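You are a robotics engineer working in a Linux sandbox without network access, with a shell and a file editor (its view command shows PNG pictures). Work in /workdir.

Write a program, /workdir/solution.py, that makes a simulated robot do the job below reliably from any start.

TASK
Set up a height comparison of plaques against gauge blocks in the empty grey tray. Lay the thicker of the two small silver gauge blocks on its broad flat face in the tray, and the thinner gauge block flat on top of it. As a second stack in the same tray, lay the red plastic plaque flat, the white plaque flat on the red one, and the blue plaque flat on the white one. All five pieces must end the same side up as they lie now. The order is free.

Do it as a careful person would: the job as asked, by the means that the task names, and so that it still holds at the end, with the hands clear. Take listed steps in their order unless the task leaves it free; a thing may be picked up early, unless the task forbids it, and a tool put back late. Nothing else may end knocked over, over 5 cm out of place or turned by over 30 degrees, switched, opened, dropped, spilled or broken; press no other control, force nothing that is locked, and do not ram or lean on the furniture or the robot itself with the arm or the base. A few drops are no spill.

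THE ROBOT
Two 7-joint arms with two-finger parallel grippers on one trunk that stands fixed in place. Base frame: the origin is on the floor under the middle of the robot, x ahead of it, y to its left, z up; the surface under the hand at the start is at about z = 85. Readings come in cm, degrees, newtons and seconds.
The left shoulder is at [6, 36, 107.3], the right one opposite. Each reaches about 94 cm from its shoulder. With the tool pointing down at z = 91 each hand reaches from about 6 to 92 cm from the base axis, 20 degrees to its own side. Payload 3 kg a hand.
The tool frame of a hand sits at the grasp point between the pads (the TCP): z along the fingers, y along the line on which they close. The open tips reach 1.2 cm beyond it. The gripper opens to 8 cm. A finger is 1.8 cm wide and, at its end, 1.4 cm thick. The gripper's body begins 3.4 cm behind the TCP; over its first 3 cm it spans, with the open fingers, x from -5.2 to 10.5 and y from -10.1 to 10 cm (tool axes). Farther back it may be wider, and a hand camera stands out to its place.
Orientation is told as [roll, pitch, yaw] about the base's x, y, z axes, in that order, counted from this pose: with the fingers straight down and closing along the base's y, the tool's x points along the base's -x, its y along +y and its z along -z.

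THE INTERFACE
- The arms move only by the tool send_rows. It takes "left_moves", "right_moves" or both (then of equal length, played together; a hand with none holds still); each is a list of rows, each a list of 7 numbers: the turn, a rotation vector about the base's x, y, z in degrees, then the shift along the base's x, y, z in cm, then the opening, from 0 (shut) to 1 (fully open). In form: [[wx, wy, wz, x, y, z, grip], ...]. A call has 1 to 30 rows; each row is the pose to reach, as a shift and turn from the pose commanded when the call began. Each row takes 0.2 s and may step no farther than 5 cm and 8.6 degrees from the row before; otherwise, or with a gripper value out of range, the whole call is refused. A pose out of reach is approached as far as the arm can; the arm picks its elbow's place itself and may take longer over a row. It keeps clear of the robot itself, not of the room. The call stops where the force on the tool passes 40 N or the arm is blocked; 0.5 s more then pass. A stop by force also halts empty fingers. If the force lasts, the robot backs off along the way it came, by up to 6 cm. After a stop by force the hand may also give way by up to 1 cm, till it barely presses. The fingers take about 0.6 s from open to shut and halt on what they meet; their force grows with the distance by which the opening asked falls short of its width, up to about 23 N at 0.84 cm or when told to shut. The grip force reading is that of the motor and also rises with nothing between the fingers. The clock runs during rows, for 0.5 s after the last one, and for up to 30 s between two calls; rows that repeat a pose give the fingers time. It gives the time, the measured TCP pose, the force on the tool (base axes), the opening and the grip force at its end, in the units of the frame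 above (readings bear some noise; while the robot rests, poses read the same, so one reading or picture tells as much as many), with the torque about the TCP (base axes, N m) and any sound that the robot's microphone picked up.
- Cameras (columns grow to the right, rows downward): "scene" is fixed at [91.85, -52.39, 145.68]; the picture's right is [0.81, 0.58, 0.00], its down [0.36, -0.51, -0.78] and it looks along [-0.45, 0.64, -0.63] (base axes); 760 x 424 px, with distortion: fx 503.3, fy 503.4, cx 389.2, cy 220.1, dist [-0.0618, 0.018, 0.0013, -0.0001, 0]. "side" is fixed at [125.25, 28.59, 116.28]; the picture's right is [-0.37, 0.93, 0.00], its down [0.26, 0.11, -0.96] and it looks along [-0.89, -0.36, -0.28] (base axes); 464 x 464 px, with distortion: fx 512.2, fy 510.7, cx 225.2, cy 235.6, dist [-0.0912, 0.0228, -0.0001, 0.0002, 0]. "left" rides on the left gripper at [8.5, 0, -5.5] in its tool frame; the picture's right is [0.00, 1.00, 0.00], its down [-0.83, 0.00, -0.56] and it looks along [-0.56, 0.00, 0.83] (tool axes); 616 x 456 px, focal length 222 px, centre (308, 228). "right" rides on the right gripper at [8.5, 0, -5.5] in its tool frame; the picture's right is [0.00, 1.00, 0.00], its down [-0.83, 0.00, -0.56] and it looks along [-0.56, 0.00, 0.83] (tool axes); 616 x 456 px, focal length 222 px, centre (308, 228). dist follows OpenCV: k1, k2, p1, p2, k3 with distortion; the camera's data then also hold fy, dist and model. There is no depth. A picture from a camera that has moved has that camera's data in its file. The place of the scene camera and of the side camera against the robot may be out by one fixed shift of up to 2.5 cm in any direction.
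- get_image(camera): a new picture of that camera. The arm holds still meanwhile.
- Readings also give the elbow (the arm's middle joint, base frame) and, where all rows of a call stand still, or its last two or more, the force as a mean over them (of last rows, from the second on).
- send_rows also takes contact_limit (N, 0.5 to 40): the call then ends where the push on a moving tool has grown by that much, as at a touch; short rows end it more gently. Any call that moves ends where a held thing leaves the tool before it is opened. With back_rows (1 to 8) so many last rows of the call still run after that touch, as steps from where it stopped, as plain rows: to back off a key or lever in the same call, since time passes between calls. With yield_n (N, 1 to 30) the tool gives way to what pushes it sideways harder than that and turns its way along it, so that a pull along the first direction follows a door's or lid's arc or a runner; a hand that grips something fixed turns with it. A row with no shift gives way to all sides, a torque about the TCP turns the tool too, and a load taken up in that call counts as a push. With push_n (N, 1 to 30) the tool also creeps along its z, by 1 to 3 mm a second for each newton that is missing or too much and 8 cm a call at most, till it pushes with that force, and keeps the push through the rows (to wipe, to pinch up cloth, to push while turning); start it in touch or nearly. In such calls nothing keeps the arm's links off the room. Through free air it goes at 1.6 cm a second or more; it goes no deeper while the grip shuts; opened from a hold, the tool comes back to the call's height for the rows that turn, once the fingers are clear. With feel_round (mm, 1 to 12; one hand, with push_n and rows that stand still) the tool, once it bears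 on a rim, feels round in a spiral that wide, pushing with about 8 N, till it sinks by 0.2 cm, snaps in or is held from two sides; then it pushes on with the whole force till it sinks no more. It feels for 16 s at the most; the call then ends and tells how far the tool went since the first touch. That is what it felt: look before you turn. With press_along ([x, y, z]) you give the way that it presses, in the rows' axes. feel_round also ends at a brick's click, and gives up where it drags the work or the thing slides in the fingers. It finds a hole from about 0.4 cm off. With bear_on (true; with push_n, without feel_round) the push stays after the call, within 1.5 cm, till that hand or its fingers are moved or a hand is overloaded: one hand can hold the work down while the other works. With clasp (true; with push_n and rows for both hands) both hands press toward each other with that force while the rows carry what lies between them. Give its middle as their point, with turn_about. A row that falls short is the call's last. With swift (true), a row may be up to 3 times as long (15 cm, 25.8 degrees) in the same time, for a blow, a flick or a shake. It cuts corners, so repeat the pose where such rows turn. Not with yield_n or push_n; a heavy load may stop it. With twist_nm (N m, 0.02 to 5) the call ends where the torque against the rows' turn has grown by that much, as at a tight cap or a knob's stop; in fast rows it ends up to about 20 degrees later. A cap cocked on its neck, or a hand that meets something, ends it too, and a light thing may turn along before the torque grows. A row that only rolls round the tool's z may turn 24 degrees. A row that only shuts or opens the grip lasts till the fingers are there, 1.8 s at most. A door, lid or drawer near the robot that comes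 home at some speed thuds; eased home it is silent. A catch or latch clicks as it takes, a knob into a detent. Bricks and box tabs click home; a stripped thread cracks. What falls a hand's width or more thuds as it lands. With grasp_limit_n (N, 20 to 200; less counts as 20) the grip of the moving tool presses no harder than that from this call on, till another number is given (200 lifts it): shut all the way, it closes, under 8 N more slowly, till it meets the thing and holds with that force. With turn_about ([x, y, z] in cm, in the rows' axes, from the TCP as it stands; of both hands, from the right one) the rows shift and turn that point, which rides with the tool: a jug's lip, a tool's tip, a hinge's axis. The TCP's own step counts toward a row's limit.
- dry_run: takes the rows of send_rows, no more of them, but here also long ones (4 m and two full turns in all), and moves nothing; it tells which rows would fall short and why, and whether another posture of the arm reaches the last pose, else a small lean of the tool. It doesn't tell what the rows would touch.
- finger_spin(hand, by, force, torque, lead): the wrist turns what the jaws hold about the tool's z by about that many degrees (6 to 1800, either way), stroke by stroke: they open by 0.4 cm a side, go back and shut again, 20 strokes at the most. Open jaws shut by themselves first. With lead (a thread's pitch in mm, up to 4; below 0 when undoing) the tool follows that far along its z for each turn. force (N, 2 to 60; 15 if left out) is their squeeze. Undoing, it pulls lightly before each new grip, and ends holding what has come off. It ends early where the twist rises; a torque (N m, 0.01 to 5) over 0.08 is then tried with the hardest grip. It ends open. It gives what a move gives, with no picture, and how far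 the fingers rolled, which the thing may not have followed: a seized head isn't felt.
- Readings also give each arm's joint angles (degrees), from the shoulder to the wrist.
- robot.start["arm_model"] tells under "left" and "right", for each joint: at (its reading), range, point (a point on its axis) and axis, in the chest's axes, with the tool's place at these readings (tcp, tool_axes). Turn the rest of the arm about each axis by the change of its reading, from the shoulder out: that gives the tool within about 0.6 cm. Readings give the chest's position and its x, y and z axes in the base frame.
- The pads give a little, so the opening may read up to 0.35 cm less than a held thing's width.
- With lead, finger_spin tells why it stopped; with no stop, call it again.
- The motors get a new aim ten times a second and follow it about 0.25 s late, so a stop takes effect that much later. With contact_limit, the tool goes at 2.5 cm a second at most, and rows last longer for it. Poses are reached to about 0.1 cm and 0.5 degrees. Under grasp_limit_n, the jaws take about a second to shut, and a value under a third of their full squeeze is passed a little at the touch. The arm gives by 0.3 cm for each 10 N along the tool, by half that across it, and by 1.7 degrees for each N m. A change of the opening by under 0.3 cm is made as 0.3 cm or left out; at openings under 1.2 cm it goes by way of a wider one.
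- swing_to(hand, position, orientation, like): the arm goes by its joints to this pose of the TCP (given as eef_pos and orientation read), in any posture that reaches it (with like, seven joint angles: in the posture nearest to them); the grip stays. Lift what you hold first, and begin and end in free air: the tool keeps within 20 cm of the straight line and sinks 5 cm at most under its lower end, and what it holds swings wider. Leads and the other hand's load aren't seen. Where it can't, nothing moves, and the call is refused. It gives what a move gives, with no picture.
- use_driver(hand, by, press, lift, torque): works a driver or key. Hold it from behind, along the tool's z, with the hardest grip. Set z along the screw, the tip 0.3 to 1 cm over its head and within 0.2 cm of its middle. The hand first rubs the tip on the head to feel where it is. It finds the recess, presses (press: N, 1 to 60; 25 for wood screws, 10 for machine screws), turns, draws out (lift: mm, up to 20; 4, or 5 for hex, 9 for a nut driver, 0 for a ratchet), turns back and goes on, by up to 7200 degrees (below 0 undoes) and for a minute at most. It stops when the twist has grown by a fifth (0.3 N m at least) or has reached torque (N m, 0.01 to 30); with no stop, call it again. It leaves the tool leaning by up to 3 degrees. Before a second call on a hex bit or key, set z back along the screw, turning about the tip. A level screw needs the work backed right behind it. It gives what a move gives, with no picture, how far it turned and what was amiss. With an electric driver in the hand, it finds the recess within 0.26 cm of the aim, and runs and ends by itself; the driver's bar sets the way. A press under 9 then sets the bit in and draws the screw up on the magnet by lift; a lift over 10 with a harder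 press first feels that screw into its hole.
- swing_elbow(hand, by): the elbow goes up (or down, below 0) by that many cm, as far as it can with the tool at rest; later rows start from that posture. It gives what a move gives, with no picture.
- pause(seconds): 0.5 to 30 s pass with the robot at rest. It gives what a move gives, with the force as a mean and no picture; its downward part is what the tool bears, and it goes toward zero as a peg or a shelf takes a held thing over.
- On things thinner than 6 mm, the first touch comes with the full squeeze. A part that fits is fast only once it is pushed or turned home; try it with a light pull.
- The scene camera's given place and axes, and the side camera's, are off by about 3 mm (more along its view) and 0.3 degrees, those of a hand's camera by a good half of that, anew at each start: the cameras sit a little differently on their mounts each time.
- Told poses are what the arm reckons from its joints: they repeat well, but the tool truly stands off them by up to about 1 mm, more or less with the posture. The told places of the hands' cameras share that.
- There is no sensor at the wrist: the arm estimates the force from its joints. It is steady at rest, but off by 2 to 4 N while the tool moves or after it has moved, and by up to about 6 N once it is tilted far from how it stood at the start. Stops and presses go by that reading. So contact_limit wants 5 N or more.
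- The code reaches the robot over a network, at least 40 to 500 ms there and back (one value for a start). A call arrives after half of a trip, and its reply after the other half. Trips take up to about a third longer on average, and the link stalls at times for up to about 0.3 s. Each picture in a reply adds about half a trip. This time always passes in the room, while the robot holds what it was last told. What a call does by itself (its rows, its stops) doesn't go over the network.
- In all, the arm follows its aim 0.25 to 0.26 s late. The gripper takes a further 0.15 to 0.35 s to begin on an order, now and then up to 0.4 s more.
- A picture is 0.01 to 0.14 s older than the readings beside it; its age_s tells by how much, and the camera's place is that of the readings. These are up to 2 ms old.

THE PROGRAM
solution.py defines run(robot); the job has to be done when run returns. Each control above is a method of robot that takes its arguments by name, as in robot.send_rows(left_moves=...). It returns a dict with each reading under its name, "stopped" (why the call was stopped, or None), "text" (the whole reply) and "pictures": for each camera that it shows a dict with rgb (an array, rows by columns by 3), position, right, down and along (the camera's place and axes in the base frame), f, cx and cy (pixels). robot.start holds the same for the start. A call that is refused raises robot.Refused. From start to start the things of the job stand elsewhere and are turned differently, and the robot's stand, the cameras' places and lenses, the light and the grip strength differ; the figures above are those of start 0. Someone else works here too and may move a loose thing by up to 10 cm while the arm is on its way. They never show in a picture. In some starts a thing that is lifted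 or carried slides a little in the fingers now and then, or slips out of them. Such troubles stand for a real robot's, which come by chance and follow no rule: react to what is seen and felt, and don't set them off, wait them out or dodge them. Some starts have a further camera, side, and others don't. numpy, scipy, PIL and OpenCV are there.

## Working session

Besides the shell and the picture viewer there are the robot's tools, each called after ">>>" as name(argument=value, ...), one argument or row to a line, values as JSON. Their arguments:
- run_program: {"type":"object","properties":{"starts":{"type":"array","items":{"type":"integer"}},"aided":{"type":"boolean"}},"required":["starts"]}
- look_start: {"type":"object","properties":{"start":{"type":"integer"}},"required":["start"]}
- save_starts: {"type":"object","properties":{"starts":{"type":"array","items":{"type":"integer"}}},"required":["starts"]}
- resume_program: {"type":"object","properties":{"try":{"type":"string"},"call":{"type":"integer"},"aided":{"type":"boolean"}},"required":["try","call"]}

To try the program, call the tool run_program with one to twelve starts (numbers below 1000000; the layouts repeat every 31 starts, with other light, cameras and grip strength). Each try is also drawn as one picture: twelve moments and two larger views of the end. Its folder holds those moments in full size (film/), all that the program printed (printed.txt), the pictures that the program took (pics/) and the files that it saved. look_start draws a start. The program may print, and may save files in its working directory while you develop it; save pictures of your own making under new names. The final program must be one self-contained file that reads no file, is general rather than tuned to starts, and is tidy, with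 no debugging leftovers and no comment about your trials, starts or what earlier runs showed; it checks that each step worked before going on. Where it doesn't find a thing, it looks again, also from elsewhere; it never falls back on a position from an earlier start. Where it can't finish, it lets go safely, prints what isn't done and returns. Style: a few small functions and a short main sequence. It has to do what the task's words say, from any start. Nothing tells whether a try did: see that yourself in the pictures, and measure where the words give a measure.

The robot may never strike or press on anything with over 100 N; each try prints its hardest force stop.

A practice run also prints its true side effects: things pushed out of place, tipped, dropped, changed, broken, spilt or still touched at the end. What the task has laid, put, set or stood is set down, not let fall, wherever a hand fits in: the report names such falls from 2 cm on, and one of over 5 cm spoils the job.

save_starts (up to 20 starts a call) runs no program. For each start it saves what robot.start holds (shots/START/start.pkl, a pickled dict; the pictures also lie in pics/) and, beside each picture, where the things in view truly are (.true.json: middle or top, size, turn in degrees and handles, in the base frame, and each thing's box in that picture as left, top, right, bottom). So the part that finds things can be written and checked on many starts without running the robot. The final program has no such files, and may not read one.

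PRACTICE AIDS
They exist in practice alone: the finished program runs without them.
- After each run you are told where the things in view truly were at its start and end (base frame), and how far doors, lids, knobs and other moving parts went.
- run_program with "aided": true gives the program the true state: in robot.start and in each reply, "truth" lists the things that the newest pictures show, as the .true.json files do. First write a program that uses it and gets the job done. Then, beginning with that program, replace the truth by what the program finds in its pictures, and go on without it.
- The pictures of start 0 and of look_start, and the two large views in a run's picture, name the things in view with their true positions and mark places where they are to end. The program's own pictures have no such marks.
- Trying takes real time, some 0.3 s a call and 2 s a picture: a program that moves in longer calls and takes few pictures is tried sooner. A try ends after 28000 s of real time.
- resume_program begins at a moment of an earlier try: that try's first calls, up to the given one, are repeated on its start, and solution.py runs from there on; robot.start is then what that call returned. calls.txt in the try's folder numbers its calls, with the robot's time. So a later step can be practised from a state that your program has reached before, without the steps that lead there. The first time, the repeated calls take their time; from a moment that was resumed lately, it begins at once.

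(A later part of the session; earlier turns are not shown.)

```bash
cd /workdir/dev && ls -la && cat prog.py
```

```text
total 132
drwxr-xr-x 2 agent agent  4096 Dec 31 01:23 .
drwxr-xr-x 7 agent agent  4096 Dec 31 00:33 ..
-rw-r--r-- 1 agent agent  7819 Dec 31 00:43 aided_main.py
-rw-r--r-- 1 agent agent  7735 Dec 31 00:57 aided_main2.py
-rw-r--r-- 1 agent agent   848 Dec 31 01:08 cov.py
-rw-r--r-- 1 agent agent  1586 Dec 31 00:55 delta.json
-rw-r--r-- 1 agent agent   961 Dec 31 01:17 delta8.pkl
-rw-r--r-- 1 agent agent  3878 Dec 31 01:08 drop_main.py
-rw-r--r-- 1 agent agent   787 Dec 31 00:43 logs.py
-rw-r--r-- 1 agent agent  5365 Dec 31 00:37 mot.py
-rw-r--r-- 1 agent agent 14637 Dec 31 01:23 prog.py
-rw-r--r-- 1 agent agent  1466 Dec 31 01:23 rec.py
-rw-r--r-- 1 agent agent  9991 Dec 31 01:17 see.py
-rw-r--r-- 1 agent agent  1817 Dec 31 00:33 t1.py
-rw-r--r-- 1 agent agent  1038 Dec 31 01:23 t10.py
-rw-r--r-- 1 agent agent  1210 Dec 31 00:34 t2.py
-rw-r--r-- 1 agent agent  2206 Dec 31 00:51 t3.py
-rw-r--r-- 1 agent agent  1183 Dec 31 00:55 t4.py
-rw-r--r-- 1 agent agent  2423 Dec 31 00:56 t5.py
-rw-r--r-- 1 agent agent  1146 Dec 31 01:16 t6.py
-rw-r--r-- 1 agent agent   900 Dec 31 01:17 t7.py
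-rw-r--r-- 1 agent agent  1196 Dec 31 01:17 t8.py
-rw-r--r-- 1 agent agent  1153 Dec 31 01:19 t9.py
-rw-r--r-- 1 agent agent  7397 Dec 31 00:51 vis.py
"""Stack the plaques and the gauge blocks in the grey tray, using the hand cameras and touch.

Lengths are in cm and angles in degrees, in the base frame unless said otherwise.
"""
from dataclasses import dataclass, replace
from itertools import product

import cv2
import numpy as np
from scipy.spatial.transform import Rotation

BENCH = 85.0
FLOOR = BENCH + 0.4                 # the tray's floor
PLAQUE = (7.0, 4.5, 0.5)
SIZES = {"tray": (22.0, 16.0, 2.2), "red": PLAQUE, "white": PLAQUE, "blue": PLAQUE,
         "thick": (3.5, 2.0, 1.0), "thin": (3.5, 2.0, 0.5)}
BASES = {"red": "tray", "white": "red", "blue": "white", "thick": "tray", "thin": "thick"}
UPPERS = {base: name for name, base in BASES.items() if base != "tray"}

TIP = 1.27                          # from the TCP to the fingertips
CARRY = BENCH + 4.5 + TIP           # clears the trays and the switches
AREA = np.array([[33.0, -45.0], [98.0, 42.0]])
MIDDLE = np.array([56.0, 2.0])      # within easy reach of both arms
TOUR = np.array([[71, 19, 18, -45], [68, 4, 18, 45], [55, 22, 18, 10], [46, 11, 18, 0]])  # x, outward, height, yaw
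CORNERS = np.array([[1, -1], [1, 1], [-1, 1], [-1, -1]])
RANDOM = np.random.default_rng(0)


# Geometry

def heading(yaw):
    return np.array([np.cos(np.radians(yaw)), np.sin(np.radians(yaw))])


def axes(yaw):
    return np.array([heading(yaw), heading(yaw + 90)])


def wrap(angle, period=180):
    return (angle + period / 2) % period - period / 2


def apart(first, second):
    return np.linalg.norm(first.xy - second.xy)


def lifted(xy, z):
    return np.concatenate([xy, np.broadcast_to(z, xy.shape[:-1])[..., None]], -1)


def grid(low, high, step):
    return np.moveaxis(np.mgrid[low[0]:high[0]:step, low[1]:high[1]:step], 0, -1)


def along_sides(corners, shares):
    """Points at these shares of each side of a quadrilateral."""
    return corners[..., None, :] + shares[:, None] * (np.roll(corners, -1, -2) - corners)[..., None, :]


@dataclass
class Box:
    """A cuboid by its size, the middle of its top face, the direction of its length and its tilt."""
    size: tuple
    xy: np.ndarray
    top: float
    yaw: float
    pitch: float = 0.0
    roll: float = 0.0

    def pose(self):
        return np.array([*self.xy, self.top, self.yaw, self.pitch, self.roll])

    def rotation(self):
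        return Rotation.from_euler("ZYX", self.pose()[3:], degrees=True)

    def tilt(self):
        return np.hypot(self.pitch, self.roll)

    def flat(self):
        return self.tilt() < 11

    def border(self):
        return self.xy + along_sides(CORNERS * self.size[:2] / 2, np.arange(0, 1, 0.25)) @ axes(self.yaw)

    def distance(self, places):
        """How far these places lie from the footprint; negative inside it."""
        out = abs((places[..., :2] - self.xy) @ axes(self.yaw).T) - np.array(self.size[:2]) / 2
        return np.linalg.norm(np.maximum(out, 0), axis=-1) + np.minimum(out.max(-1), 0)


# Seeing

class View:
    """A picture from a hand camera, with a mask of the parts that the hand does not hide."""

    def __init__(self, picture, hand_parts):
        self.rgb = picture["rgb"].astype(np.float32)
        self.eye = np.array(picture["position"], float)
        self.axes = np.array([picture["right"], picture["down"], picture["along"]], float)
        self.f, self.centre = picture["f"], np.array([picture["cx"], picture["cy"]]) - 0.5
        self.edge_width = 0.13 * self.f / (self.eye[2] - BENCH)
        self.shade = cv2.GaussianBlur(np.log(self.rgb + 30), (0, 0), 0.65 * self.edge_width)
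        self.clear = np.pad(np.ones(np.array(self.rgb.shape[:2]) - 8, np.float32), 4)
        for part in hand_parts:
            cv2.fillConvexPoly(self.clear, cv2.convexHull(self.pixels(part)).astype(np.int32), 0)

    def pixels(self, points):
        seen = (points - self.eye) @ self.axes.T
        return (seen[..., :2] / np.maximum(seen[..., 2:], 0.2) * self.f + self.centre).astype(np.float32)

    def shows(self, points):
        return (np.linalg.norm(points - self.eye, axis=-1) < 45) & (sample(self.clear, self.pixels(points)) > 0.99)

    def colours(self, points):
        return np.where(self.shows(points)[..., None], sample(self.rgb, self.pixels(points)), np.nan)


def sample(image, pixels):
    rows = pixels.reshape(len(pixels), -1, 2).astype(np.float32)
    return cv2.remap(image, rows, None, cv2.INTER_LINEAR).reshape(pixels.shape[:-1] + image.shape[2:])


def edge_field(views, top, cell):
    """The edges on the plane z = top, averaged over the views: complex numbers at twice their normal's angle."""
    fine = int(np.ceil(cell / 0.2))
    points = lifted(grid(*AREA, cell / fine) - (cell - cell / fine) / 2, top)
    total, count = 0, 0.1
    for view in views:
        shade, clear = (cv2.resize(image, None, fx=1 / fine, fy=1 / fine, interpolation=cv2.INTER_AREA)
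                        for image in (sample(view.shade, view.pixels(points)), np.float32(view.shows(points))))
        clear = cv2.erode(clear, None) > 0.99
        slope = (((cv2.Sobel(shade, -1, 0, 1) + 1j * cv2.Sobel(shade, -1, 1, 0)) / 4) ** 2).sum(2)
        total, count = total + clear * slope / (abs(slope) + 0.15 ** 2), count + clear
    return total / count


def outlines(views, size, top):
    """Scores and rough boxes where an outline of this size shows at this height."""
    cell = size[1] / 12
    field = edge_field(views, top, cell)
    rows, columns = field.shape
    local = along_sides(CORNERS * size[:2] / 2 / cell, np.linspace(0.12, 0.88, 7))
    best, best_yaw = np.zeros(field.shape, np.float32), np.zeros(field.shape)
    for yaw in range(0, 180, 5):
        lengthwise = np.pad((field * np.exp(-2j * np.radians(yaw))).real.astype(np.float32), 16)
        sides = [sign * sum(lengthwise[i:i + rows, j:j + columns] for i, j in side) / len(side)
                 for sign, side in zip((1, -1, 1, -1), np.round(16 + local @ axes(yaw)).astype(int))]
        score = (sum(sides) + 2 * np.minimum.reduce(sides)) / 6
        best_yaw[score > best] = yaw
        best = np.maximum(best, score)
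    peaks = np.argwhere((best == cv2.dilate(best, np.ones((9, 9)))) & (best > 0.17))
    return [(best[i, j], Box(size, AREA[0] + cell * np.array([i, j]), top, best_yaw[i, j])) for i, j in peaks]


def edges(view, box, poses):
    """Pixels along the box's edges at these poses, and a short step across each: [pose, top or bottom, side, place]."""
    local = np.stack([lifted(CORNERS * box.size[:2] / 2, z) for z in (0, -box.size[2])])
    turns = Rotation.from_euler("ZYX", poses[:, 3:], degrees=True).as_matrix()
    corners = view.pixels(local @ turns.transpose(0, 2, 1)[:, None] + poses[:, None, None, :3])
    pixels = along_sides(corners, np.linspace(0.08, 0.92, 12, dtype=np.float32))
    normals = (pixels[..., -1:, ::-1] - pixels[..., :1, ::-1]) * np.float32([1, -1])
    return pixels, view.edge_width * normals / (np.linalg.norm(normals, axis=-1, keepdims=True) + 1e-6)


def in_sight(view, box):
    """Which thirds of the box's top and bottom edges show in this view."""
    pixels, _ = edges(view, box, box.pose()[None])
    shown = (sample(view.clear, pixels) > 0.99).reshape(2, 4, 3, 4).all(-1)
    eye = box.rotation().inv().apply(view.eye - box.pose()[:3])
    shown[1] &= (np.r_[eye[:2], -eye[:2]] > np.tile(box.size[:2], 2) / 2 + 0.2 * eye[2])[:, None]
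    return shown & (np.linalg.norm(eye) < 45)


def contrast(view, pixels, steps):
    """The change of shade over these steps, for each third of an edge."""
    change = sample(view.shade, pixels + steps) - sample(view.shade, pixels - steps)
    return np.linalg.norm(change.reshape(-1, 2, 4, 3, 4, 3).mean(4), axis=-1)


def fit(views, box, free=False):
    """The box shifted and turned onto the edges in the views; a free one may also rise and tilt."""
    spread = np.array([0.35, 0.35, 0.5 * free, 25 / box.size[0] + 4 * free, 12 * free, 12 * free])
    poses = box.pose() + spread * RANDOM.normal(size=(300, 6))
    seen = [(view, shown) for view in views if (shown := in_sight(view, box)).any()]
    for width in np.geomspace(2.0, 1.0, 10):
        score = np.zeros(len(poses))
        for view, shown in seen:
            pixels, steps = edges(view, box, poses)
            score += (np.log1p(contrast(view, pixels, width * steps) / 0.1) * shown).sum((1, 2, 3))
        best = poses[np.argsort(-score)[:25]]
        pose = best.mean(0)
        poses = pose + RANDOM.normal(size=(200, 25)) @ (best - pose) / 4
    return Box(box.size, pose[:2], *pose[2:])


def support(views, box):
    """How well sharp edges run along all sides of the box, from 0 to 1."""
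    found, count = np.zeros(4), np.zeros(4)
    for view in views:
        (pixels, steps), shown = edges(view, box, box.pose()[None]), in_sight(view, box)
        across, along = contrast(view, pixels, steps), contrast(view, pixels, steps[..., ::-1] * [1, -1])
        beside = np.minimum(*(contrast(view, pixels + way * steps, steps) for way in (-2.5, 2.5)))
        sharp = across ** 2 / (across ** 2 + 4 * along ** 2 + 4 * beside ** 2 + 0.05 ** 2)
        found += (sharp[0] * shown).max(0).sum(1)
        count += shown.any(0).sum(1)
    sides = found / np.maximum(count, 1)
    return (sides.mean() + sides.min()) / 2


def looks_like(name, views, box):
    """Whether the box's top face is plain, lighter than the bench and of this thing's colour."""
    local = grid((-0.3, -0.3), (0.31, 0.31), 0.15).reshape(-1, 2) * box.size[:2]
    points = box.rotation().apply(lifted(local, 0)) + box.pose()[:3]
    seen = [colours for view in views if not np.isnan(colours := view.colours(points)).any()]
    if not seen:
        return False
    face = np.median(seen, 0)
    red, _, blue = np.median(face, 0)
    hue = "red" if red > 1.5 * blue else "blue" if blue > 1.5 * red else None
    return hue == (name if name in ("red", "blue") else None) and np.percentile(face.max(1), 25) > 70


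class Scene:
    """Where the things are believed to be, and what else stands on the bench."""

    def __init__(self):
        self.things, self.clutter, self.missing = {}, np.zeros((0, 2)), list(SIZES)

    def update(self, views):
        """Find everything anew, from the top of each stack down; a covered piece keeps its place."""
        known, self.missing = set(self.things), []
        rough = outlines(views, SIZES["tray"], BENCH + SIZES["tray"][2])
        for size, top in product((PLAQUE, SIZES["thin"]), BENCH + np.arange(0.5, 3.0, 0.7)):
            rough += outlines(views, size, top)
        for name in ("tray", *reversed(BASES)):
            upper = self.things.get(UPPERS.get(name))
            if upper and name in self.things and upper.distance(self.things[name].xy) < 0:
                continue
            if box := self.find(name, views, rough):
                self.things[name] = box
            elif upper and self.inset(upper) > 0 and upper.flat() and upper.top > level(UPPERS[name]) - 0.5:
                self.things[name] = replace(upper, size=SIZES[name], top=upper.top - upper.size[2])
            else:
                self.missing.append(name)
        if {"thick", "thin"} <= set(self.things) - known:
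            for name, box in zip(("thin", "thick"), sorted((self.things["thin"], self.things["thick"]), key=lambda b: b.top)):
                self.things[name] = replace(box, size=SIZES[name])
        places = lifted(grid(*AREA, 0.5), BENCH + 1)
        darkest = np.fmin.reduce([view.colours(places).mean(-1) for view in views])
        unexplained = np.all([box.distance(places) > 1.0 for box in self.things.values()], 0)
        self.clutter = places[(darkest > 2.5 * np.nanmedian(darkest)) & unexplained][:, :2]

    def find(self, name, views, rough):
        """The box that best fits this thing's outline, colour and last known place, or None."""
        size, seeds = SIZES[name], []
        rough = sorted(((score - self.doubt(name, box), box) for score, box in rough if box.size[0] == size[0]),
                       key=lambda pair: -pair[0])
        for _, box in rough[:80]:
            if len(seeds) < 5 and all(apart(box, seed) > 1 for seed in seeds) and looks_like(name, views, box):
                seeds.append(box)
        seeds += [self.things[name]] if name in self.things else []
        boxes = [fit(views, replace(seed, size=size), free=name != "tray") for seed in seeds]
        scored = [(support(views, box) - self.doubt(name, box), box) for box in boxes if looks_like(name, views, box)]
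        score, box = max(scored, key=lambda pair: pair[0], default=(0, None))
        return box if score > 0.4 else None

    def doubt(self, name, box):
        """What speaks against this box being the named thing: distance, tilt, or the other block lying there."""
        doubt = 0.003 * box.tilt() + (0.015 * min(apart(box, self.things[name]), 15) if name in self.things else 0)
        other = self.things.get({"thick": "thin", "thin": "thick"}.get(name))
        if other and apart(box, other) < 1.2:
            stacked = name == "thin" and self.inset(other) > 0
            doubt += 0.6 * max(0, other.top + 0.45 - box.top) if stacked else 1
        return doubt

    def inset(self, box):
        """How far inside the tray's outer edge the whole box lies."""
        return -self.things["tray"].distance(box.border()).max() if "tray" in self.things else -np.inf

    def gap(self, name, places):
        """The least distance from these places to the clutter and to the pieces outside the named one's stack."""
        others = [box for other, box in self.things.items() if other not in ("tray", *stack(name))]
        clutter = np.linalg.norm(self.clutter - places.reshape(-1, 1, 2), axis=-1).min(initial=9)
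        return min(clutter, *(box.distance(places).min() for box in others))

    def room(self, name, places):
        """The same, and to the tray's walls."""
        return min(self.gap(name, places), abs(self.things["tray"].distance(places) + 0.2).min() - 0.5)

    def in_place(self, name):
        piece, base = self.things[name], self.things[BASES[name]]
        if not piece.flat() or abs(piece.top - level(name)) > 0.8:
            return False
        if BASES[name] == "tray":
            return self.inset(piece) > 1.5 and self.gap(name, piece.border()) > 0.7
        return self.in_place(BASES[name]) and apart(piece, base) < 0.7 and abs(wrap(piece.yaw - base.yaw)) < 10


def stack(name):
    """The piece and those that belong under it."""
    return [] if name == "tray" else [name, *stack(BASES[name])]


def level(name):
    """The height of the piece's top face in the finished stack."""
    return FLOOR + sum(SIZES[member][2] for member in stack(name))
```

```bash
cd /workdir/dev && cat mot.py && cat rec.py && cat t10.py
```

```text
TIP = 1.27          # from the TCP to the fingertips
FLOOR = BENCH + 0.4
CARRY = BENCH + 4.5 + TIP
SIZES = {"thick": THICK, "thin": THIN, "red": PLAQUE, "white": PLAQUE, "blue": PLAQUE}
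BASES = {"thick": "tray", "thin": "thick", "red": "tray", "white": "red", "blue": "white"}
MAX_STRETCH = 71.4


@dataclass
class Pose:
    """A TCP pose: fingers down, turned by yaw, their tips leaning forward by lean."""
    xy: np.ndarray
    z: float
    yaw: float = 0.0
    lean: float = 0.0

    def rotation(self):
        return Rotation.from_euler("yz", [-self.lean, self.yaw], degrees=True)


class Arm:
    def __init__(self, robot, side):
        self.robot, self.side, self.readings = robot, side, robot.start
        self.outward = 1 if side == "left" else -1
        self.shoulder = np.add(robot.start["chest position"], robot.start["arm_model"][side]["point"][0])
        self.opening = 8.0
        self.pose = Pose(self.tcp()[:2], self.tcp()[2], self.read("orientation")[2])

    def read(self, name):
        return self.readings[f"{self.side}_{name}"]

    def tcp(self):
        return np.array(self.read("eef_pos"))

    def rotation(self):
        return Rotation.from_euler("xyz", self.read("orientation"), degrees=True)

    def stretch(self, pose):
        """How far from the shoulder the wrist has to be for this pose (inf if it cannot turn so)."""
        down = pose.rotation().apply([0, 0, -1])
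        flange = np.array([*pose.xy, pose.z]) - 20.7 * down - self.shoulder
        if abs(wrap(pose.yaw - self.bearing(pose.xy), 360)) > 108:
            return np.inf
        return np.hypot(np.linalg.norm(np.cross(flange, down)) - 8.8, flange @ down)

    def bearing(self, xy):
        return np.degrees(np.arctan2(xy[1] - self.shoulder[1], xy[0] - self.shoulder[0]))

    def send(self, poses, **options):
        """Play these poses as rows; returns why the call stopped, or None."""
        back = self.rotation().inv()
        rows = [[*(p.rotation() * back).as_rotvec(degrees=True), *([*p.xy, p.z] - self.tcp()), self.opening / 8]
                for p in poses]
        self.readings = self.robot.send_rows(**{f"{self.side}_moves": np.array(rows).tolist()}, **options)
        stopped = self.readings["stopped"]
        self.pose = replace(poses[-1], xy=self.tcp()[:2], z=self.tcp()[2])
        return stopped

    def move(self, goal, speed=3.5, **options):
        roll, pitch, yaw = self.read("orientation")
        bearing = self.bearing(goal.xy)
        here = np.array([*self.tcp(), bearing + wrap(yaw - bearing, 360), -pitch])
        way = np.array([*goal.xy, goal.z, bearing + wrap(goal.yaw - bearing, 360), goal.lean]) - here
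        count = int(max(np.linalg.norm(way[:3]) / speed, np.linalg.norm(way[3:]) / 7.5)) + 1
        poses = [Pose(p[:2], *p[2:]) for p in here + np.linspace(0, 1, count + 1)[1:, None] * way]
        for first in range(0, count, 20):
            stopped = self.send(poses[first:first + 20], **options)
            if stopped:
                return stopped

    def lower(self, goal, expected):
        """Sink on the goal till the hand touches, slowly near the expected height; True on a touch."""
        heights = np.r_[np.arange(self.pose.z, expected + 0.6, -0.5)[1:], np.arange(expected + 0.6, goal.z, -0.15), goal.z]
        return self.send([replace(goal, z=z) for z in heights[-30:]], contact_limit=6) is not None

    def set_opening(self, opening):
        self.opening = float(np.clip(opening, 0, 8))
        self.readings = self.robot.send_rows(**{f"{self.side}_moves": [[0, 0, 0, 0, 0, 0, self.opening / 8]]})
        return self.read("gripper_width")

    def park(self):
        spot = Pose(np.array([36.0, 35.0 * self.outward]), BENCH + 27)
        if np.linalg.norm(self.pose.xy - spot.xy) > 1:
            self.move(spot, 4.5)


@dataclass
class Grip:
    """How a piece is held: the hand's turn against it, how far its middle lies ahead, the hand's lean."""
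    turn: float
    ahead: float
    lean: float

    def span(self, piece):
        return piece.size[0] if self.turn % 180 else piece.size[1]

    def pose(self, piece):
        """The hand's pose with its fingertips level with the piece's underside."""
        yaw, lean = piece.yaw + self.turn, np.radians(self.lean)
        return Pose(piece.xy - (self.ahead + TIP * np.sin(lean)) * heading(yaw),
                    piece.top - piece.size[2] + TIP * np.cos(lean) + 0.9 * np.sin(lean), yaw, self.lean)

    def fingers(self, piece):
        """Points round the two fingertips as they stand against the piece."""
        ring = np.array([[x - self.ahead, side * (self.span(piece) / 2 + y)]
                         for x in (-0.9, 0, 0.9) for y in (0.7, 1.4) for side in (-1, 1)])
        return replace(piece, yaw=piece.yaw + self.turn).to_base(ring)


def grips(piece):
    for turn in (0, 90, 180, 270):
        length = piece.size[1] if turn % 180 else piece.size[0]
        for share in (0, 0.15, -0.15, 0.28, -0.28):
            for lean in (0, 7, 14):
                yield Grip(turn, share * length, lean), 1.5 * (turn % 180 > 0) + 10 * share ** 2 + 0.4 * lean


def distance(box, points):
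    """Distance of the points from the box's footprint; negative inside it."""
    out = abs(box.to_local(points)) - np.array(box.size[:2]) / 2
    return np.linalg.norm(np.maximum(out, 0), axis=-1) + np.minimum(out.max(-1), 0)
import pickle,glob,json,time,sys
from prog import *
import prog
np.set_printoptions(precision=2,suppress=True,linewidth=200)
def parts(width):
    finger = np.array([[x, width / 2 + y, z] for x in (-1.3, 1.3) for y, z in ((-0.3, 1.6), (1.8, 1.6), (3.1, -2.4), (3.1, -4.0), (-0.3, -4.0))])
    return finger, finger * [1, -1, 1], np.array(list(product((-3, 3), (-11, 11), (-3.6, -7))))
def load(d):
    L=pickle.load(open(d+'/log.pkl','rb'))
    for l in L:
        l['pic']['rgb']=cv2.imdecode(l['pic']['rgb'],1)
        l['things']={k:Box(SIZES[k],v['xy'],v['top'],v['yaw']) for k,v in l['things'].items()}
        l['tilt']={k:0 for k in l['things']}
        for k,t in l.get('raw',{}).items():
            l['tilt'][k]=min(t['tilt'],180-t['tilt']); l['things'][k].top=t['centre'][2]+SIZES[k][2]/2+(0.05 if SIZES[k][2]<1 and not t['tilt'] else 0)
    return L
def mkview(l):
    R=Rotation.from_euler('xyz',l['ori'],degrees=True).as_matrix()@np.diag([-1,1,-1])
    return View(l['pic'],[p@R.T+l['tcp'] for p in parts(l['width'])])
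def surveys(L):
    out={}
    for l in L:
        if l['tag']=='survey': out.setdefault(l['count'],[]).append(l)
    return list(out.values())
def tile(ims,cols,out='/tmp/m.png'):
    while len(ims)%cols: ims.append(ims[0]*0)
    cv2.imwrite(out,np.vstack([np.hstack(ims[i:i+cols]) for i in range(0,len(ims),cols)])[...,::-1])
def label(im,t):
    im=np.ascontiguousarray(im); cv2.putText(im,t,(3,14),0,.5,(255,255,0),1); return im
from rec import *
rng=np.random.default_rng(1)
for d in sorted(glob.glob('../runs/008*'))[int(sys.argv[1])::2]:
    L=load(d); S=surveys(L); sc=Scene()
    for s in S:
        near=[l for l in L if l['tag']=='near' and l['count']==s[0]['count']-1]
        T=s[-1]['things']
        if near:
            n=near[-1]['name']; sc.things[n]=replace(sc.things[n],xy=T[n].xy+rng.normal(size=2)*1.2,top=86.5,yaw=T[n].yaw+rng.normal()*10)
        V=[mkview(l) for l in s]; t0=time.time(); sc.update(V)
        o=[]
        for n,t in T.items():
            b=sc.things.get(n)
            if n in sc.missing: o.append(f'{n} MISSING'); continue
            e=apart(b,t); bad=e>.45 or abs(b.top-t.top)>.45 or abs(b.tilt()-s[-1]['tilt'][n])>8 or abs(wrap(b.yaw-t.yaw))>5
            o.append('%s%s %.2f'%('!!' if bad else '',n,support(V,b))+(' e%.1f dz%.1f t%.0f/%d a%.0f'%(e,b.top-t.top,b.tilt(),s[-1]['tilt'][n],wrap(b.yaw-t.yaw)) if bad else ''))
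        print(d[-2:],s[0]['count'],'%.1fs'%(time.time()-t0),len(sc.clutter),'; '.join(o),flush=True)
```

```bash
cd /workdir/dev && cat drop_main.py && cat aided_main2.py && ls /workdir /workdir/runs
```

```text
import pickle
LOG = []
OUT = open('log.txt', 'w', buffering=1)
import builtins
def print(*a): builtins.print(*a, file=OUT)

def run(robot):
    np.set_printoptions(precision=2, suppress=True)
    arms = [Arm(robot, "right"), Arm(robot, "left")]
    rng = np.random.default_rng(int(abs(arms[0].tcp()[0]) * 1000))
    things = {}; raw = {}
    def update(truth):
        for t in truth:
            if t['name'] == 'tested sample tray':
                things['tray'] = Box(np.array(t['top'][:2]), t['yaw'], 87.2, TRAY)
            if t['name'] == 'gauge block':
                n = 'thick' if sorted(t['size'])[0] > .7 else 'thin'; raw[n] = t
                things[n] = Box(np.array(t['centre'][:2]), t['yaw'], t['foot_top_z'][1], SIZES[n])
        pl = [t for t in truth if t['name'] == 'test plaque']
        if len(pl) == 3:
            for n, t in zip(('red', 'white', 'blue'), pl):
                raw[n] = t; things[n] = Box(np.array(t['centre'][:2]), t['yaw'], t['foot_top_z'][1], PLAQUE)
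    count = [0]
    def look(arm, tag, name=None):
        r = robot.get_image(camera=arm.side)
        update(r['truth'])
        pic = dict(r['pictures'][arm.side]); pic['rgb'] = cv2.imencode('.png', pic['rgb'])[1]
        LOG.append(dict(tag=tag, name=name, side=arm.side, pic=pic, raw=dict(raw), count=count[0], things=dict(things), tcp=arm.tcp(), ori=arm.read('orientation'), width=arm.read('gripper_width')))
    def survey(first):
        count[0] += 1
        for a in sorted(arms, key=lambda a: a is not first):
            a.opening = 8.0
            a.move(replace(a.pose, z=BENCH + 18, xy=a.pose.xy - 3 * heading(a.bearing(a.pose.xy))))
            for x, y, yaw in ((71, 19, -45), (68, 4, 45), (55, 22, 10), (46, 11, 0)):
                st = a.move(Pose(np.array([x, y * a.outward], float), BENCH + 18, yaw * a.outward), 4.5); look(a, 'survey')
                if st: print('STOP', st)
            a.park()
    update(robot.start['truth'])
    try:
        arms[1].park()
        survey(arms[0])
        for name in ('red', 'blue', 'thick', 'white', 'thin'):
            piece, tray = things[name], things['tray']
            opts = []
            for _ in range(300):
                side = rng.integers(4)
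                p = outline(np.array([10.8, 7.8]), np.array([rng.uniform(.15, .85)]))[side, 0] + rng.uniform(-1, 1, 2) * piece.size[1] * 0.45
                goal = Box(tray.to_base(p), rng.uniform(0, 360), 90, piece.size)
                if goal.xy[0] > tray.xy[0] + 2: continue
                if min(distance(things[o], goal.xy) for o in SIZES if o != name) < 3: continue
                for a in arms:
                    for turn in (0, 180):
                        g = Grip(turn, 0, 0)
                        if max(a.stretch(g.pose(piece)), a.stretch(g.pose(goal))) < 70.5: opts.append((a, g, goal))
                if opts: break
            if not opts: print('skip', name); continue
            arm, grip, goal = opts[0]
            for attempt in range(3):
                piece = things[name]; pose = grip.pose(piece)
                arm.opening = grip.span(piece) + 1.2
                arm.move(replace(pose, z=BENCH + 11)); arm.move(replace(pose, z=CARRY)); robot.pause(seconds=1.5); look(arm, 'near', name)
                if np.linalg.norm(things[name].xy - piece.xy) < 0.3: break
            arm.lower(replace(pose, z=pose.z - 1.2), pose.z); w = arm.set_opening(0)
            arm.move(replace(pose, z=CARRY), 1.5)
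            st = arm.move(replace(grip.pose(goal), z=CARRY), 2.5)
            arm.set_opening(grip.span(piece) + 1.0)
            arm.move(replace(arm.pose, z=CARRY + 2))
            survey(arm)
            print(name, w, (st or '')[:50], tray.to_local(goal.xy), raw[name])
    finally:
        for l in LOG: l['things'] = {k: dict(v.__dict__) for k, v in l['things'].items()}
        pickle.dump(LOG, open('log.pkl', 'wb'))

import pickle
LOG = []
OUT = open('log.txt', 'w', buffering=1)
import builtins
def print(*a): builtins.print(*a, file=OUT)

def run(robot):
    np.set_printoptions(precision=2, suppress=True)
    arms = [Arm(robot, "right"), Arm(robot, "left")]
    things = {}
    def update(truth):
        for t in truth:
            if t['name'] == 'tested sample tray':
                things['tray'] = Box(np.array(t['top'][:2]), t['yaw'], 87.2, TRAY)
            if t['name'] == 'gauge block':
                things['thick' if t['size'][2] > .7 else 'thin'] = Box(np.array(t['centre'][:2]), t['yaw'], t['foot_top_z'][1], tuple(t['size']))
        pl = [Box(np.array(t['centre'][:2]), t['yaw'], t['foot_top_z'][1], PLAQUE) for t in truth if t['name'] == 'test plaque']
        if len(pl) == 3:
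            things.update(zip(('red', 'white', 'blue'), pl))
        return pl
    def look(arm, tag, name=None):
        r = robot.get_image(camera=arm.side)
        pl = update(r['truth'])
        if name in ('red', 'white', 'blue') and 0 < len(pl) < 3:
            c = [p for p in pl if not any(np.linalg.norm(p.xy - things[o].xy) + abs(p.top - things[o].top) < 0.4 for o in ('red', 'white', 'blue') if o != name)]
            if len(c) == 1: things[name] = c[0]
        pic = dict(r['pictures'][arm.side]); pic['rgb'] = cv2.imencode('.png', pic['rgb'])[1]
        LOG.append(dict(tag=tag, name=name, side=arm.side, pic=pic, truth=r['truth'], things=dict(things), tcp=arm.tcp(), ori=arm.read('orientation'), width=arm.read('gripper_width')))
    def say(arm, what, *a):
        print('%6.1f' % arm.readings['time'], arm.side, what, arm.tcp(), arm.read('orientation'), arm.read('wrist_force'), arm.read('gripper_width'), (arm.readings['stopped'] or '')[:70], *a)
    update(robot.start['truth'])
    def room(points, name):
        d = [distance(b, points) for n, b in things.items() if n not in (name, 'tray')]
        d.append(abs(distance(things['tray'], points) + 0.2) - 0.5)
        return np.min(d)
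    def effort(arm, pose):
        s = max(arm.stretch(pose), arm.stretch(replace(pose, z=CARRY)))
        return np.inf if s > MAX_STRETCH else max(0, s - 68) ** 2 / 4
    def sites(name):
        size, tray = SIZES[name], things['tray']
        out = []
        for turn in (0, 90):
            half = np.array([size[0] / 2 + 1.7, size[1] / 2 + 3.0])[::-1 if turn else 1]
            free = np.array(TRAY[:2]) / 2 - half
            for u in (-1, 1):
                for v in (-1, 0, 1):
                    b = Box(tray.to_base(free * [u, v]), tray.yaw + turn, FLOOR + size[2], size)
                    o = things['thick' if name == 'red' else 'red']
                    if distance(tray, o.xy) > 0 or np.sign(tray.to_local(o.xy)[0]) != u: out.append(b)
        return out
    def best(arm, name, goals):
        piece = things[name]; res = (np.inf, None, None)
        for g, c in grips(piece):
            c += effort(arm, g.pose(piece))
            if c >= res[0]: continue
            r = room(g.fingers(piece), name)
            c += np.inf if r < 0.5 else 3 * max(0, 1.6 - r) ** 2
            for goal in goals:
                for flip in (0, 180):
                    gl = replace(goal, yaw=goal.yaw + flip)
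                    c2 = c + effort(arm, g.pose(gl)) + (np.inf if g.turn % 180 and gl.top - gl.size[2] > BENCH + .1 else 0)
                    if c2 < res[0]: res = (c2, g, gl)
        return res
    try:
        count = [0]
        def survey(a):
            [o for o in arms if o is not a][0].park()
            count[0] += 1
            a.opening = 8.0
            a.move(replace(a.pose, z=BENCH + 18, xy=a.pose.xy - 3 * heading(a.bearing(a.pose.xy))))
            for x, y in ((73, 16), (68, -8), (52, -6), (54, 22)):
                a.move(Pose(np.array([x, y * a.outward], float), BENCH + 18), 4.5); say(a, 'survey'); look(a, 'survey', None); LOG[-1]['count'] = count[0]
        survey(arms[1]); survey(arms[0])
        for name in SIZES:
            for attempt in range(6):
                base = BASES[name]
                goals = sites(name) if base == 'tray' else [replace(things[base], top=things[base].top + SIZES[name][2], size=SIZES[name])]
                opts = [(*best(a, name, goals), a, True) for a in arms]
                spots = [np.array([x, y], float) for x in range(48, 68, 2) for y in range(-10, 11, 2)]
                spot = max(spots, key=lambda p: min(room(p, name), 8) - 0.05 * np.linalg.norm(p - [60, 0]))
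                relay = [Box(spot, 0, BENCH + SIZES[name][2], SIZES[name])]
                for a in arms:
                    c, g, gl = best(a, name, relay); opts.append((c + 5 + 20 * (np.linalg.norm(things[name].xy - spot) < 8), g, gl, a, False))
                cost, grip, goal, arm, final = min(opts, key=lambda o: o[0])
                print('PLAN', name, arm.side, round(cost, 1), grip, goal, final)
                [a for a in arms if a is not arm][0].park()
                piece = things[name]
                pose = grip.pose(piece)
                hover = replace(pose, z=pose.z + 9)
                while arm.stretch(hover) > 70: hover.xy = hover.xy - 0.5 * heading(arm.bearing(hover.xy))
                arm.opening = min(8, grip.span(piece) + 2 * np.clip(room(grip.fingers(piece), name) / 2, 0.35, 0.8))
                arm.move(hover); say(arm, 'hover'); look(arm, 'hover', name)
                if np.linalg.norm(things[name].xy - piece.xy) > 0.5: print('MOVED', name, piece.xy, things[name].xy); continue
                arm.move(replace(pose, z=CARRY)); say(arm, 'near'); look(arm, 'near', name)
                if np.linalg.norm(things[name].xy - piece.xy) > 0.5: print('MOVED2', name, piece.xy, things[name].xy); arm.move(hover); continue
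                t = arm.lower(replace(pose, z=pose.z - 0.6), pose.z); say(arm, 'touch', t, 'err', arm.tcp() - [*pose.xy, pose.z])
                w = arm.set_opening(0); say(arm, 'shut')
                if abs(w - grip.span(piece)) > 0.5:
                    arm.set_opening(8); arm.move(hover); look(arm, 'missed', name); continue
                arm.move(replace(pose, z=CARRY), 1.5); say(arm, 'lifted')
                p2 = grip.pose(goal)
                tray0 = things['tray']
                st = arm.move(replace(p2, z=CARRY), 2.5) if arm.read('gripper_width') > 1 else 'x'
                say(arm, 'carried'); look(arm, 'carried', name)
                if st or arm.read('gripper_width') < 1:
                    print('LOST', [t for t in LOG[-1]['truth'] if t['name'] in ('gauge block', 'test plaque')])
                    arm.set_opening(8); arm.move(replace(arm.pose, z=BENCH + 14, xy=arm.pose.xy - 4 * heading(arm.bearing(arm.pose.xy)))); survey(arm); continue
                print('   held', things[name].xy - goal.xy, wrap(things[name].yaw - goal.yaw), things[name].top - arm.pose.z)
                if np.linalg.norm(things['tray'].xy - tray0.xy) > 0.5:
                    print('TRAY MOVED', tray0, things['tray']); p2 = pose; final = False; arm.move(replace(p2, z=CARRY), 2.5)
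                t = arm.lower(replace(p2, z=p2.z - 0.6), p2.z); say(arm, 'laid', t, 'err', arm.tcp() - [*p2.xy, p2.z])
                arm.opening = grip.span(piece) + 1.0; arm.send([replace(arm.pose, z=arm.pose.z + 0.12, yaw=arm.read('orientation')[2])] * 4)
                arm.move(replace(p2, z=CARRY), 1.5); say(arm, 'left')
                print('   laid', 'tray', things['tray'].xy - tray0.xy, things[name].xy - goal.xy, wrap(things[name].yaw - goal.yaw), things[name].top)
                survey(arm)
                if final: break
        for a in arms: a.park()
    finally:
        for l in LOG: l['things'] = {k: dict(v.__dict__) for k, v in l['things'].items()}
        pickle.dump(LOG, open('log.pkl', 'wb'))
/workdir:
dev
lay.py
lay.txt
mont.py
pics
runs
shots
solution.py
start0

/workdir/runs:
003_start0
004_start0
004_start20
005_start0
005_start20
005_start21
005_start5
006_start1
006_start13
006_start19
006_start2
006_start27
006_start30
006_start6
006_start8
007_start10
007_start11
007_start12
007_start14
007_start15
007_start16
007_start3
007_start4
007_start7
007_start9
008_start17
008_start18
008_start22
008_start23
008_start24
008_start25
```

View /workdir/start0/pics/000_scene.png

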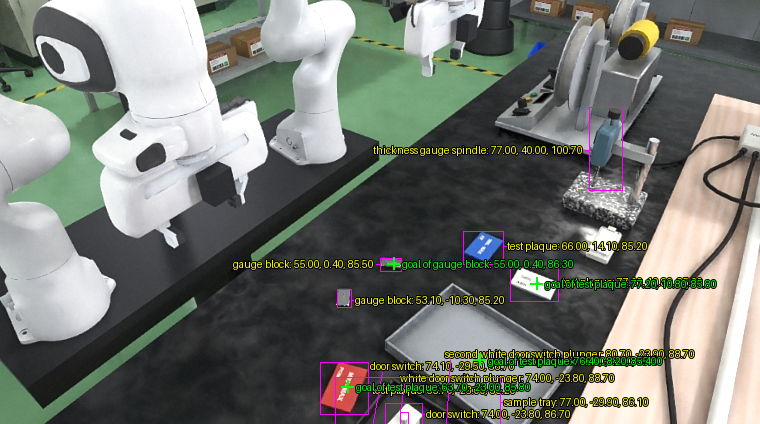

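```bash
cd /workdir/dev && (python3 t10.py 0 > /tmp/a0.txt & python3 t10.py 1 > /tmp/a1.txt; wait; cat /tmp/a0.txt /tmp/a1.txt); cat ../lay.txt | head -50
```

```text
17 1 4.9s 3114 thick 0.79; tray 0.74; thin 0.91; red 0.90; white 0.94; blue 0.82
17 2 4.8s 3217 thick 0.80; tray 0.77; thin 0.90; red 0.69; white 0.95; blue 0.82
17 3 4.5s 3112 thick 0.67; tray 0.73; thin 0.92; red 0.67; white 0.91; blue 0.88
17 4 4.7s 3084 thick 0.75; tray 0.75; thin 0.92; red 0.65; white 0.95; blue 0.87
17 5 4.1s 3201 thick 0.68; tray 0.72; thin 0.91; red 0.71; white 0.63; blue 0.86
17 6 4.2s 3160 thick 0.74; tray 0.74; !!thin 0.77 e4.8 dz-0.3 t3/36 a-84; red 0.69; white 0.62; blue 0.87
22 1 3.8s 1938 thick 0.91; tray 0.83; thin 0.88; red 0.95; white 0.98; blue 0.90
22 2 4.7s 1932 thick 0.91; tray 0.80; thin 0.91; red 0.65; white 0.98; blue 0.89
22 3 4.9s 2025 thick 0.93; tray 0.73; thin 0.95; red 0.67; white 0.98; blue 0.89
22 4 4.5s 2122 thick 0.88; tray 0.70; thin 0.94; red 0.67; white 0.98; blue 0.89
22 5 5.0s 1879 thick 0.87; tray 0.71; thin 0.92; red 0.69; white 0.96; blue 0.86
22 6 4.5s 2074 thick 0.88; tray 0.73; thin 0.79; red 0.66; white 0.95; blue 0.85
24 1 3.9s 4111 thick 0.92; tray 0.78; thin 0.96; red 0.93; white 0.90; blue 0.94
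24 2 4.6s 4132 thick 0.93; tray 0.66; thin 0.95; red 0.89; white 0.94; blue 0.95
24 3 3.6s 4186 thick 0.92; tray 0.66; thin 0.95; red 0.90; white 0.92; blue 0.85
24 4 3.8s 4170 thick 0.72; tray 0.64; thin 0.95; red 0.89; white 0.92; blue 0.85
24 5 4.2s 4164 thick 0.73; tray 0.65; thin 0.95; red 0.90; white 0.97; blue 0.85
24 6 4.3s 4125 thick 0.72; tray 0.55; !!thin 0.93 e0.0 dz0.1 t9/0 a1; red 0.89; white 0.98; blue 0.83
18 1 4.0s 4071 thick 0.79; tray 0.81; thin 0.92; red 0.95; white 0.78; blue 0.89
18 2 4.8s 4055 thick 0.83; tray 0.80; thin 0.93; red 0.92; white 0.79; blue 0.91
18 3 4.8s 4065 thick 0.84; tray 0.82; thin 0.95; red 0.90; white 0.78; blue 0.88
18 4 4.7s 4085 thick 0.67; tray 0.81; thin 0.93; red 0.90; white 0.78; blue 0.88
18 5 4.9s 4076 thick 0.69; tray 0.65; thin 0.94; red 0.89; white 0.91; blue 0.89
18 6 5.1s 4062 thick 0.70; tray 0.65; thin 0.71; red 0.85; white 0.91; blue 0.88
23 1 3.7s 2918 !!thick 0.89 e43.2 dz2.3 t42/0 a-46; tray 0.81; !!thin 0.90 e14.6 dz0.5 t2/0 a60; red 0.91; white 0.78; blue 0.94
23 2 4.3s 2986 !!thick 0.98 e42.9 dz2.7 t43/0 a-52; tray 0.77; !!thin 0.92 e14.6 dz0.5 t3/0 a60; red 0.87; white 0.80; blue 0.95
23 3 4.5s 2934 !!thick 0.98 e43.8 dz2.6 t43/0 a-58; tray 0.70; !!thin 0.91 e14.6 dz0.5 t3/0 a60; red 0.86; white 0.79; blue 0.84
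23 4 4.4s 2858 !!thick 0.83 e43.5 dz1.7 t42/0 a-77; tray 0.70; !!thin 0.76 e27.3 dz0.6 t1/0 a-9; red 0.86; white 0.80; blue 0.84
23 5 4.5s 2918 !!thick 0.98 e43.6 dz2.3 t43/0 a-77; tray 0.74; !!thin 0.82 e27.2 dz0.6 t2/0 a-11; red 0.90; !!white 0.94 e34.4 dz2.1 t1/0 a-86; blue 0.85
23 6 4.7s 2950 !!thick 0.93 e51.5 dz1.3 t42/0 a-14; tray 0.72; !!thin 0.61 e2.4 dz0.0 t2/17 a54; red 0.90; white 0.95; blue 0.89
25 1 3.8s 3194 thick 0.84; tray 0.91; thin 0.96; red 0.94; white 0.86; blue 0.84
25 2 4.7s 3247 thick 0.83; tray 0.91; thin 0.95; red 0.94; white 0.88; blue 0.84
25 3 4.5s 3243 thick 0.86; tray 0.86; thin 0.94; red 0.93; white 0.88; blue 0.82
25 4 4.2s 3293 !!thick 0.74 e0.1 dz-0.1 t14/0 a1; tray 0.87; thin 0.94; red 0.94; white 0.86; blue 0.82
25 5 3.8s 3264 thick MISSING; tray 0.86; thin 0.95; red 0.95; white 0.93; blue 0.84
25 6 5.1s 3205 !!thick 0.49 e0.3 dz-1.0 t27/0 a-5; tray 0.88; thin 0.58; red 0.96; white 0.95; blue 0.82
0 ['scene', 'right', 'left', 'side'] [49.61, 23.62, 113.59] [44.93, -25.16, 108.26] [-0.02, -0.01, 107.3] [ 91.85 -52.39 145.68]
     gauge block [55.0, 0.4, 85.5] [3.5, 2.0, 1.0] 26.0
     tested sample tray [76.4, -8.2, 85.4] [19.2, 13.2] 172.0
     gauge block [53.1, -10.3, 85.2] [3.5, 2.0, 0.5] 125.0
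     test plaque [63.7, -23.0, 85.2] [7.0, 4.5, 0.5] -72.0
     test plaque [77.2, 10.8, 85.2] [7.0, 4.5, 0.5] 3.0
     test plaque [66.0, 14.1, 85.2] [7.0, 4.5, 0.5] -90.0
     sample tray [77.0, -29.9, 86.1] [22.0, 16.0, 2.2] -90.0
1 ['scene', 'right', 'left', 'side'] [60.69, 19.79, 111.68] [59.16, -27.86, 110.86] [0.0, 0.0, 107.29] [ 94.66 -51.33 150.75]
     gauge block [55.1, -3.7, 85.5] [3.5, 2.0, 1.0] -71.0
     tested sample tray [76.1, -14.4, 85.4] [19.2, 13.2] 32.0
     gauge block [56.9, -8.9, 85.2] [3.5, 2.0, 0.5] 125.0
     test plaque [56.5, -25.9, 85.2] [7.0, 4.5, 0.5] 116.0
     test plaque [70.9, 10.0, 85.2] [7.0, 4.5, 0.5] -110.0
     test plaque [60.8, 4.7, 85.2] [7.0, 4.5, 0.5] 54.0
     sample tray [76.1, -14.4, 86.1] [22.0, 16.0, 2.2] 32.0
2 ['scene', 'right', 'left', 'side'] [52.75, 32.47, 109.31] [59.61, -20.36, 114.76] [0.01, -0.0, 107.28] [100.35  36.66 162.31]
     gauge block [58.0, 7.4, 85.5] [3.5, 2.0, 1.0] 162.0
     tested sample tray [81.2, 1.0, 85.4] [19.2, 13.2] -88.0
     gauge block [51.6, 3.1, 85.2] [3.5, 2.0, 0.5] -15.0
     test plaque [60.3, -6.0, 85.2] [7.0, 4.5, 0.5] 55.0
     test plaque [77.3, 28.0, 85.2] [7.0, 4.5, 0.5] -138.0
     test plaque [65.3, 19.3, 85.2] [7.0, 4.5, 0.5] -30.0
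     sample tray [81.2, -24.0, 86.1] [22.0, 16.0, 2.2] -90.0
3 ['scene', 'right', 'left', 'side'] [53.45, 32.72, 112.75] [58.08, -24.63, 113.27] [-0.01, 0.01, 107.31] [ 85.56  46.92 157.98]
     gauge block [54.8, 4.0, 85.5] [3.5, 2.0, 1.0] 73.0
     tested sample tray [78.3, -4.0, 85.4] [19.2, 13.2] -88.0
     gauge block [56.3, -1.6, 85.2] [3.5, 2.0, 0.5] 106.0
     test plaque [56.2, -14.4, 85.2] [7.0, 4.5, 0.5] 115.0
     test plaque [73.6, 19.9, 85.2] [7.0, 4.5, 0.5] 72.0
     test plaque [63.2, 13.1, 85.2] [7.0, 4.5, 0.5] 42.0
4 ['scene', 'right', 'left', 'side'] [52.46, 20.4, 114.34] [49.47, -20.25, 107.26] [-0.01, -0.01, 107.29] [ 90.82 -58.21 141.08]
     gauge block [55.0, 8.7, 85.5] [3.5, 2.0, 1.0] 57.0
     tested sample tray [75.9, -4.1, 85.4] [19.2, 13.2] 6.0
     gauge block [49.8, -9.9, 85.2] [3.5, 2.0, 0.5] 37.0
     test plaque [50.3, -17.9, 85.2] [7.0, 4.5, 0.5] 135.0
     test plaque [76.1, 10.5, 85.2] [7.0, 4.5, 0.5] 88.0
     test plaque [64.8, 15.4, 85.2] [7.0, 4.5, 0.5] 48.0
     sample tray [77.0, -32.9, 86.1] [22.0, 16.0, 2.2] -90.0
     sample tray [75.9, -4.1, 86.1] [22.0, 16.0, 2.2] 6.0
5 ['scene', 'right', 'left', 'side'] [63.33, 17.32, 109.9] [53.64, -34.11, 111.19] [-0.01, 0.0, 107.3] [106.9   21.56 159.4 ]
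     gauge block [65.0, -2.3, 85.5] [3.5, 2.0, 1.0] -5.0
     tested sample tray [82.0, -15.7, 85.4] [19.2, 13.2] -88.0
     gauge block [64.5, -11.2, 85.2] [3.5, 2.0, 0.5] 77.0
     test plaque [57.2, -22.7, 85.2] [7.0, 4.5, 0.5] 45.0
     test plaque [79.4, 15.2, 85.2] [7.0, 4.5, 0.5] -97.0
     test plaque [67.4, 7.2, 85.2] [7.0, 4.5, 0.5] 34.0
     lamp module [89.0, 16.3, 86.1] [9.0, 4.0, 2.2] -90.0
     thickness gauge [85.0, 40.0, 93.7] [11.0, 14.0, 17.5] -90.0
6 ['scene', 'right', 'left', 'side'] [51.74, 16.04, 114.65] [48.04, -32.66, 106.09] [0.01, -0.0, 107.29] [104.41 -20.06 163.31]
```

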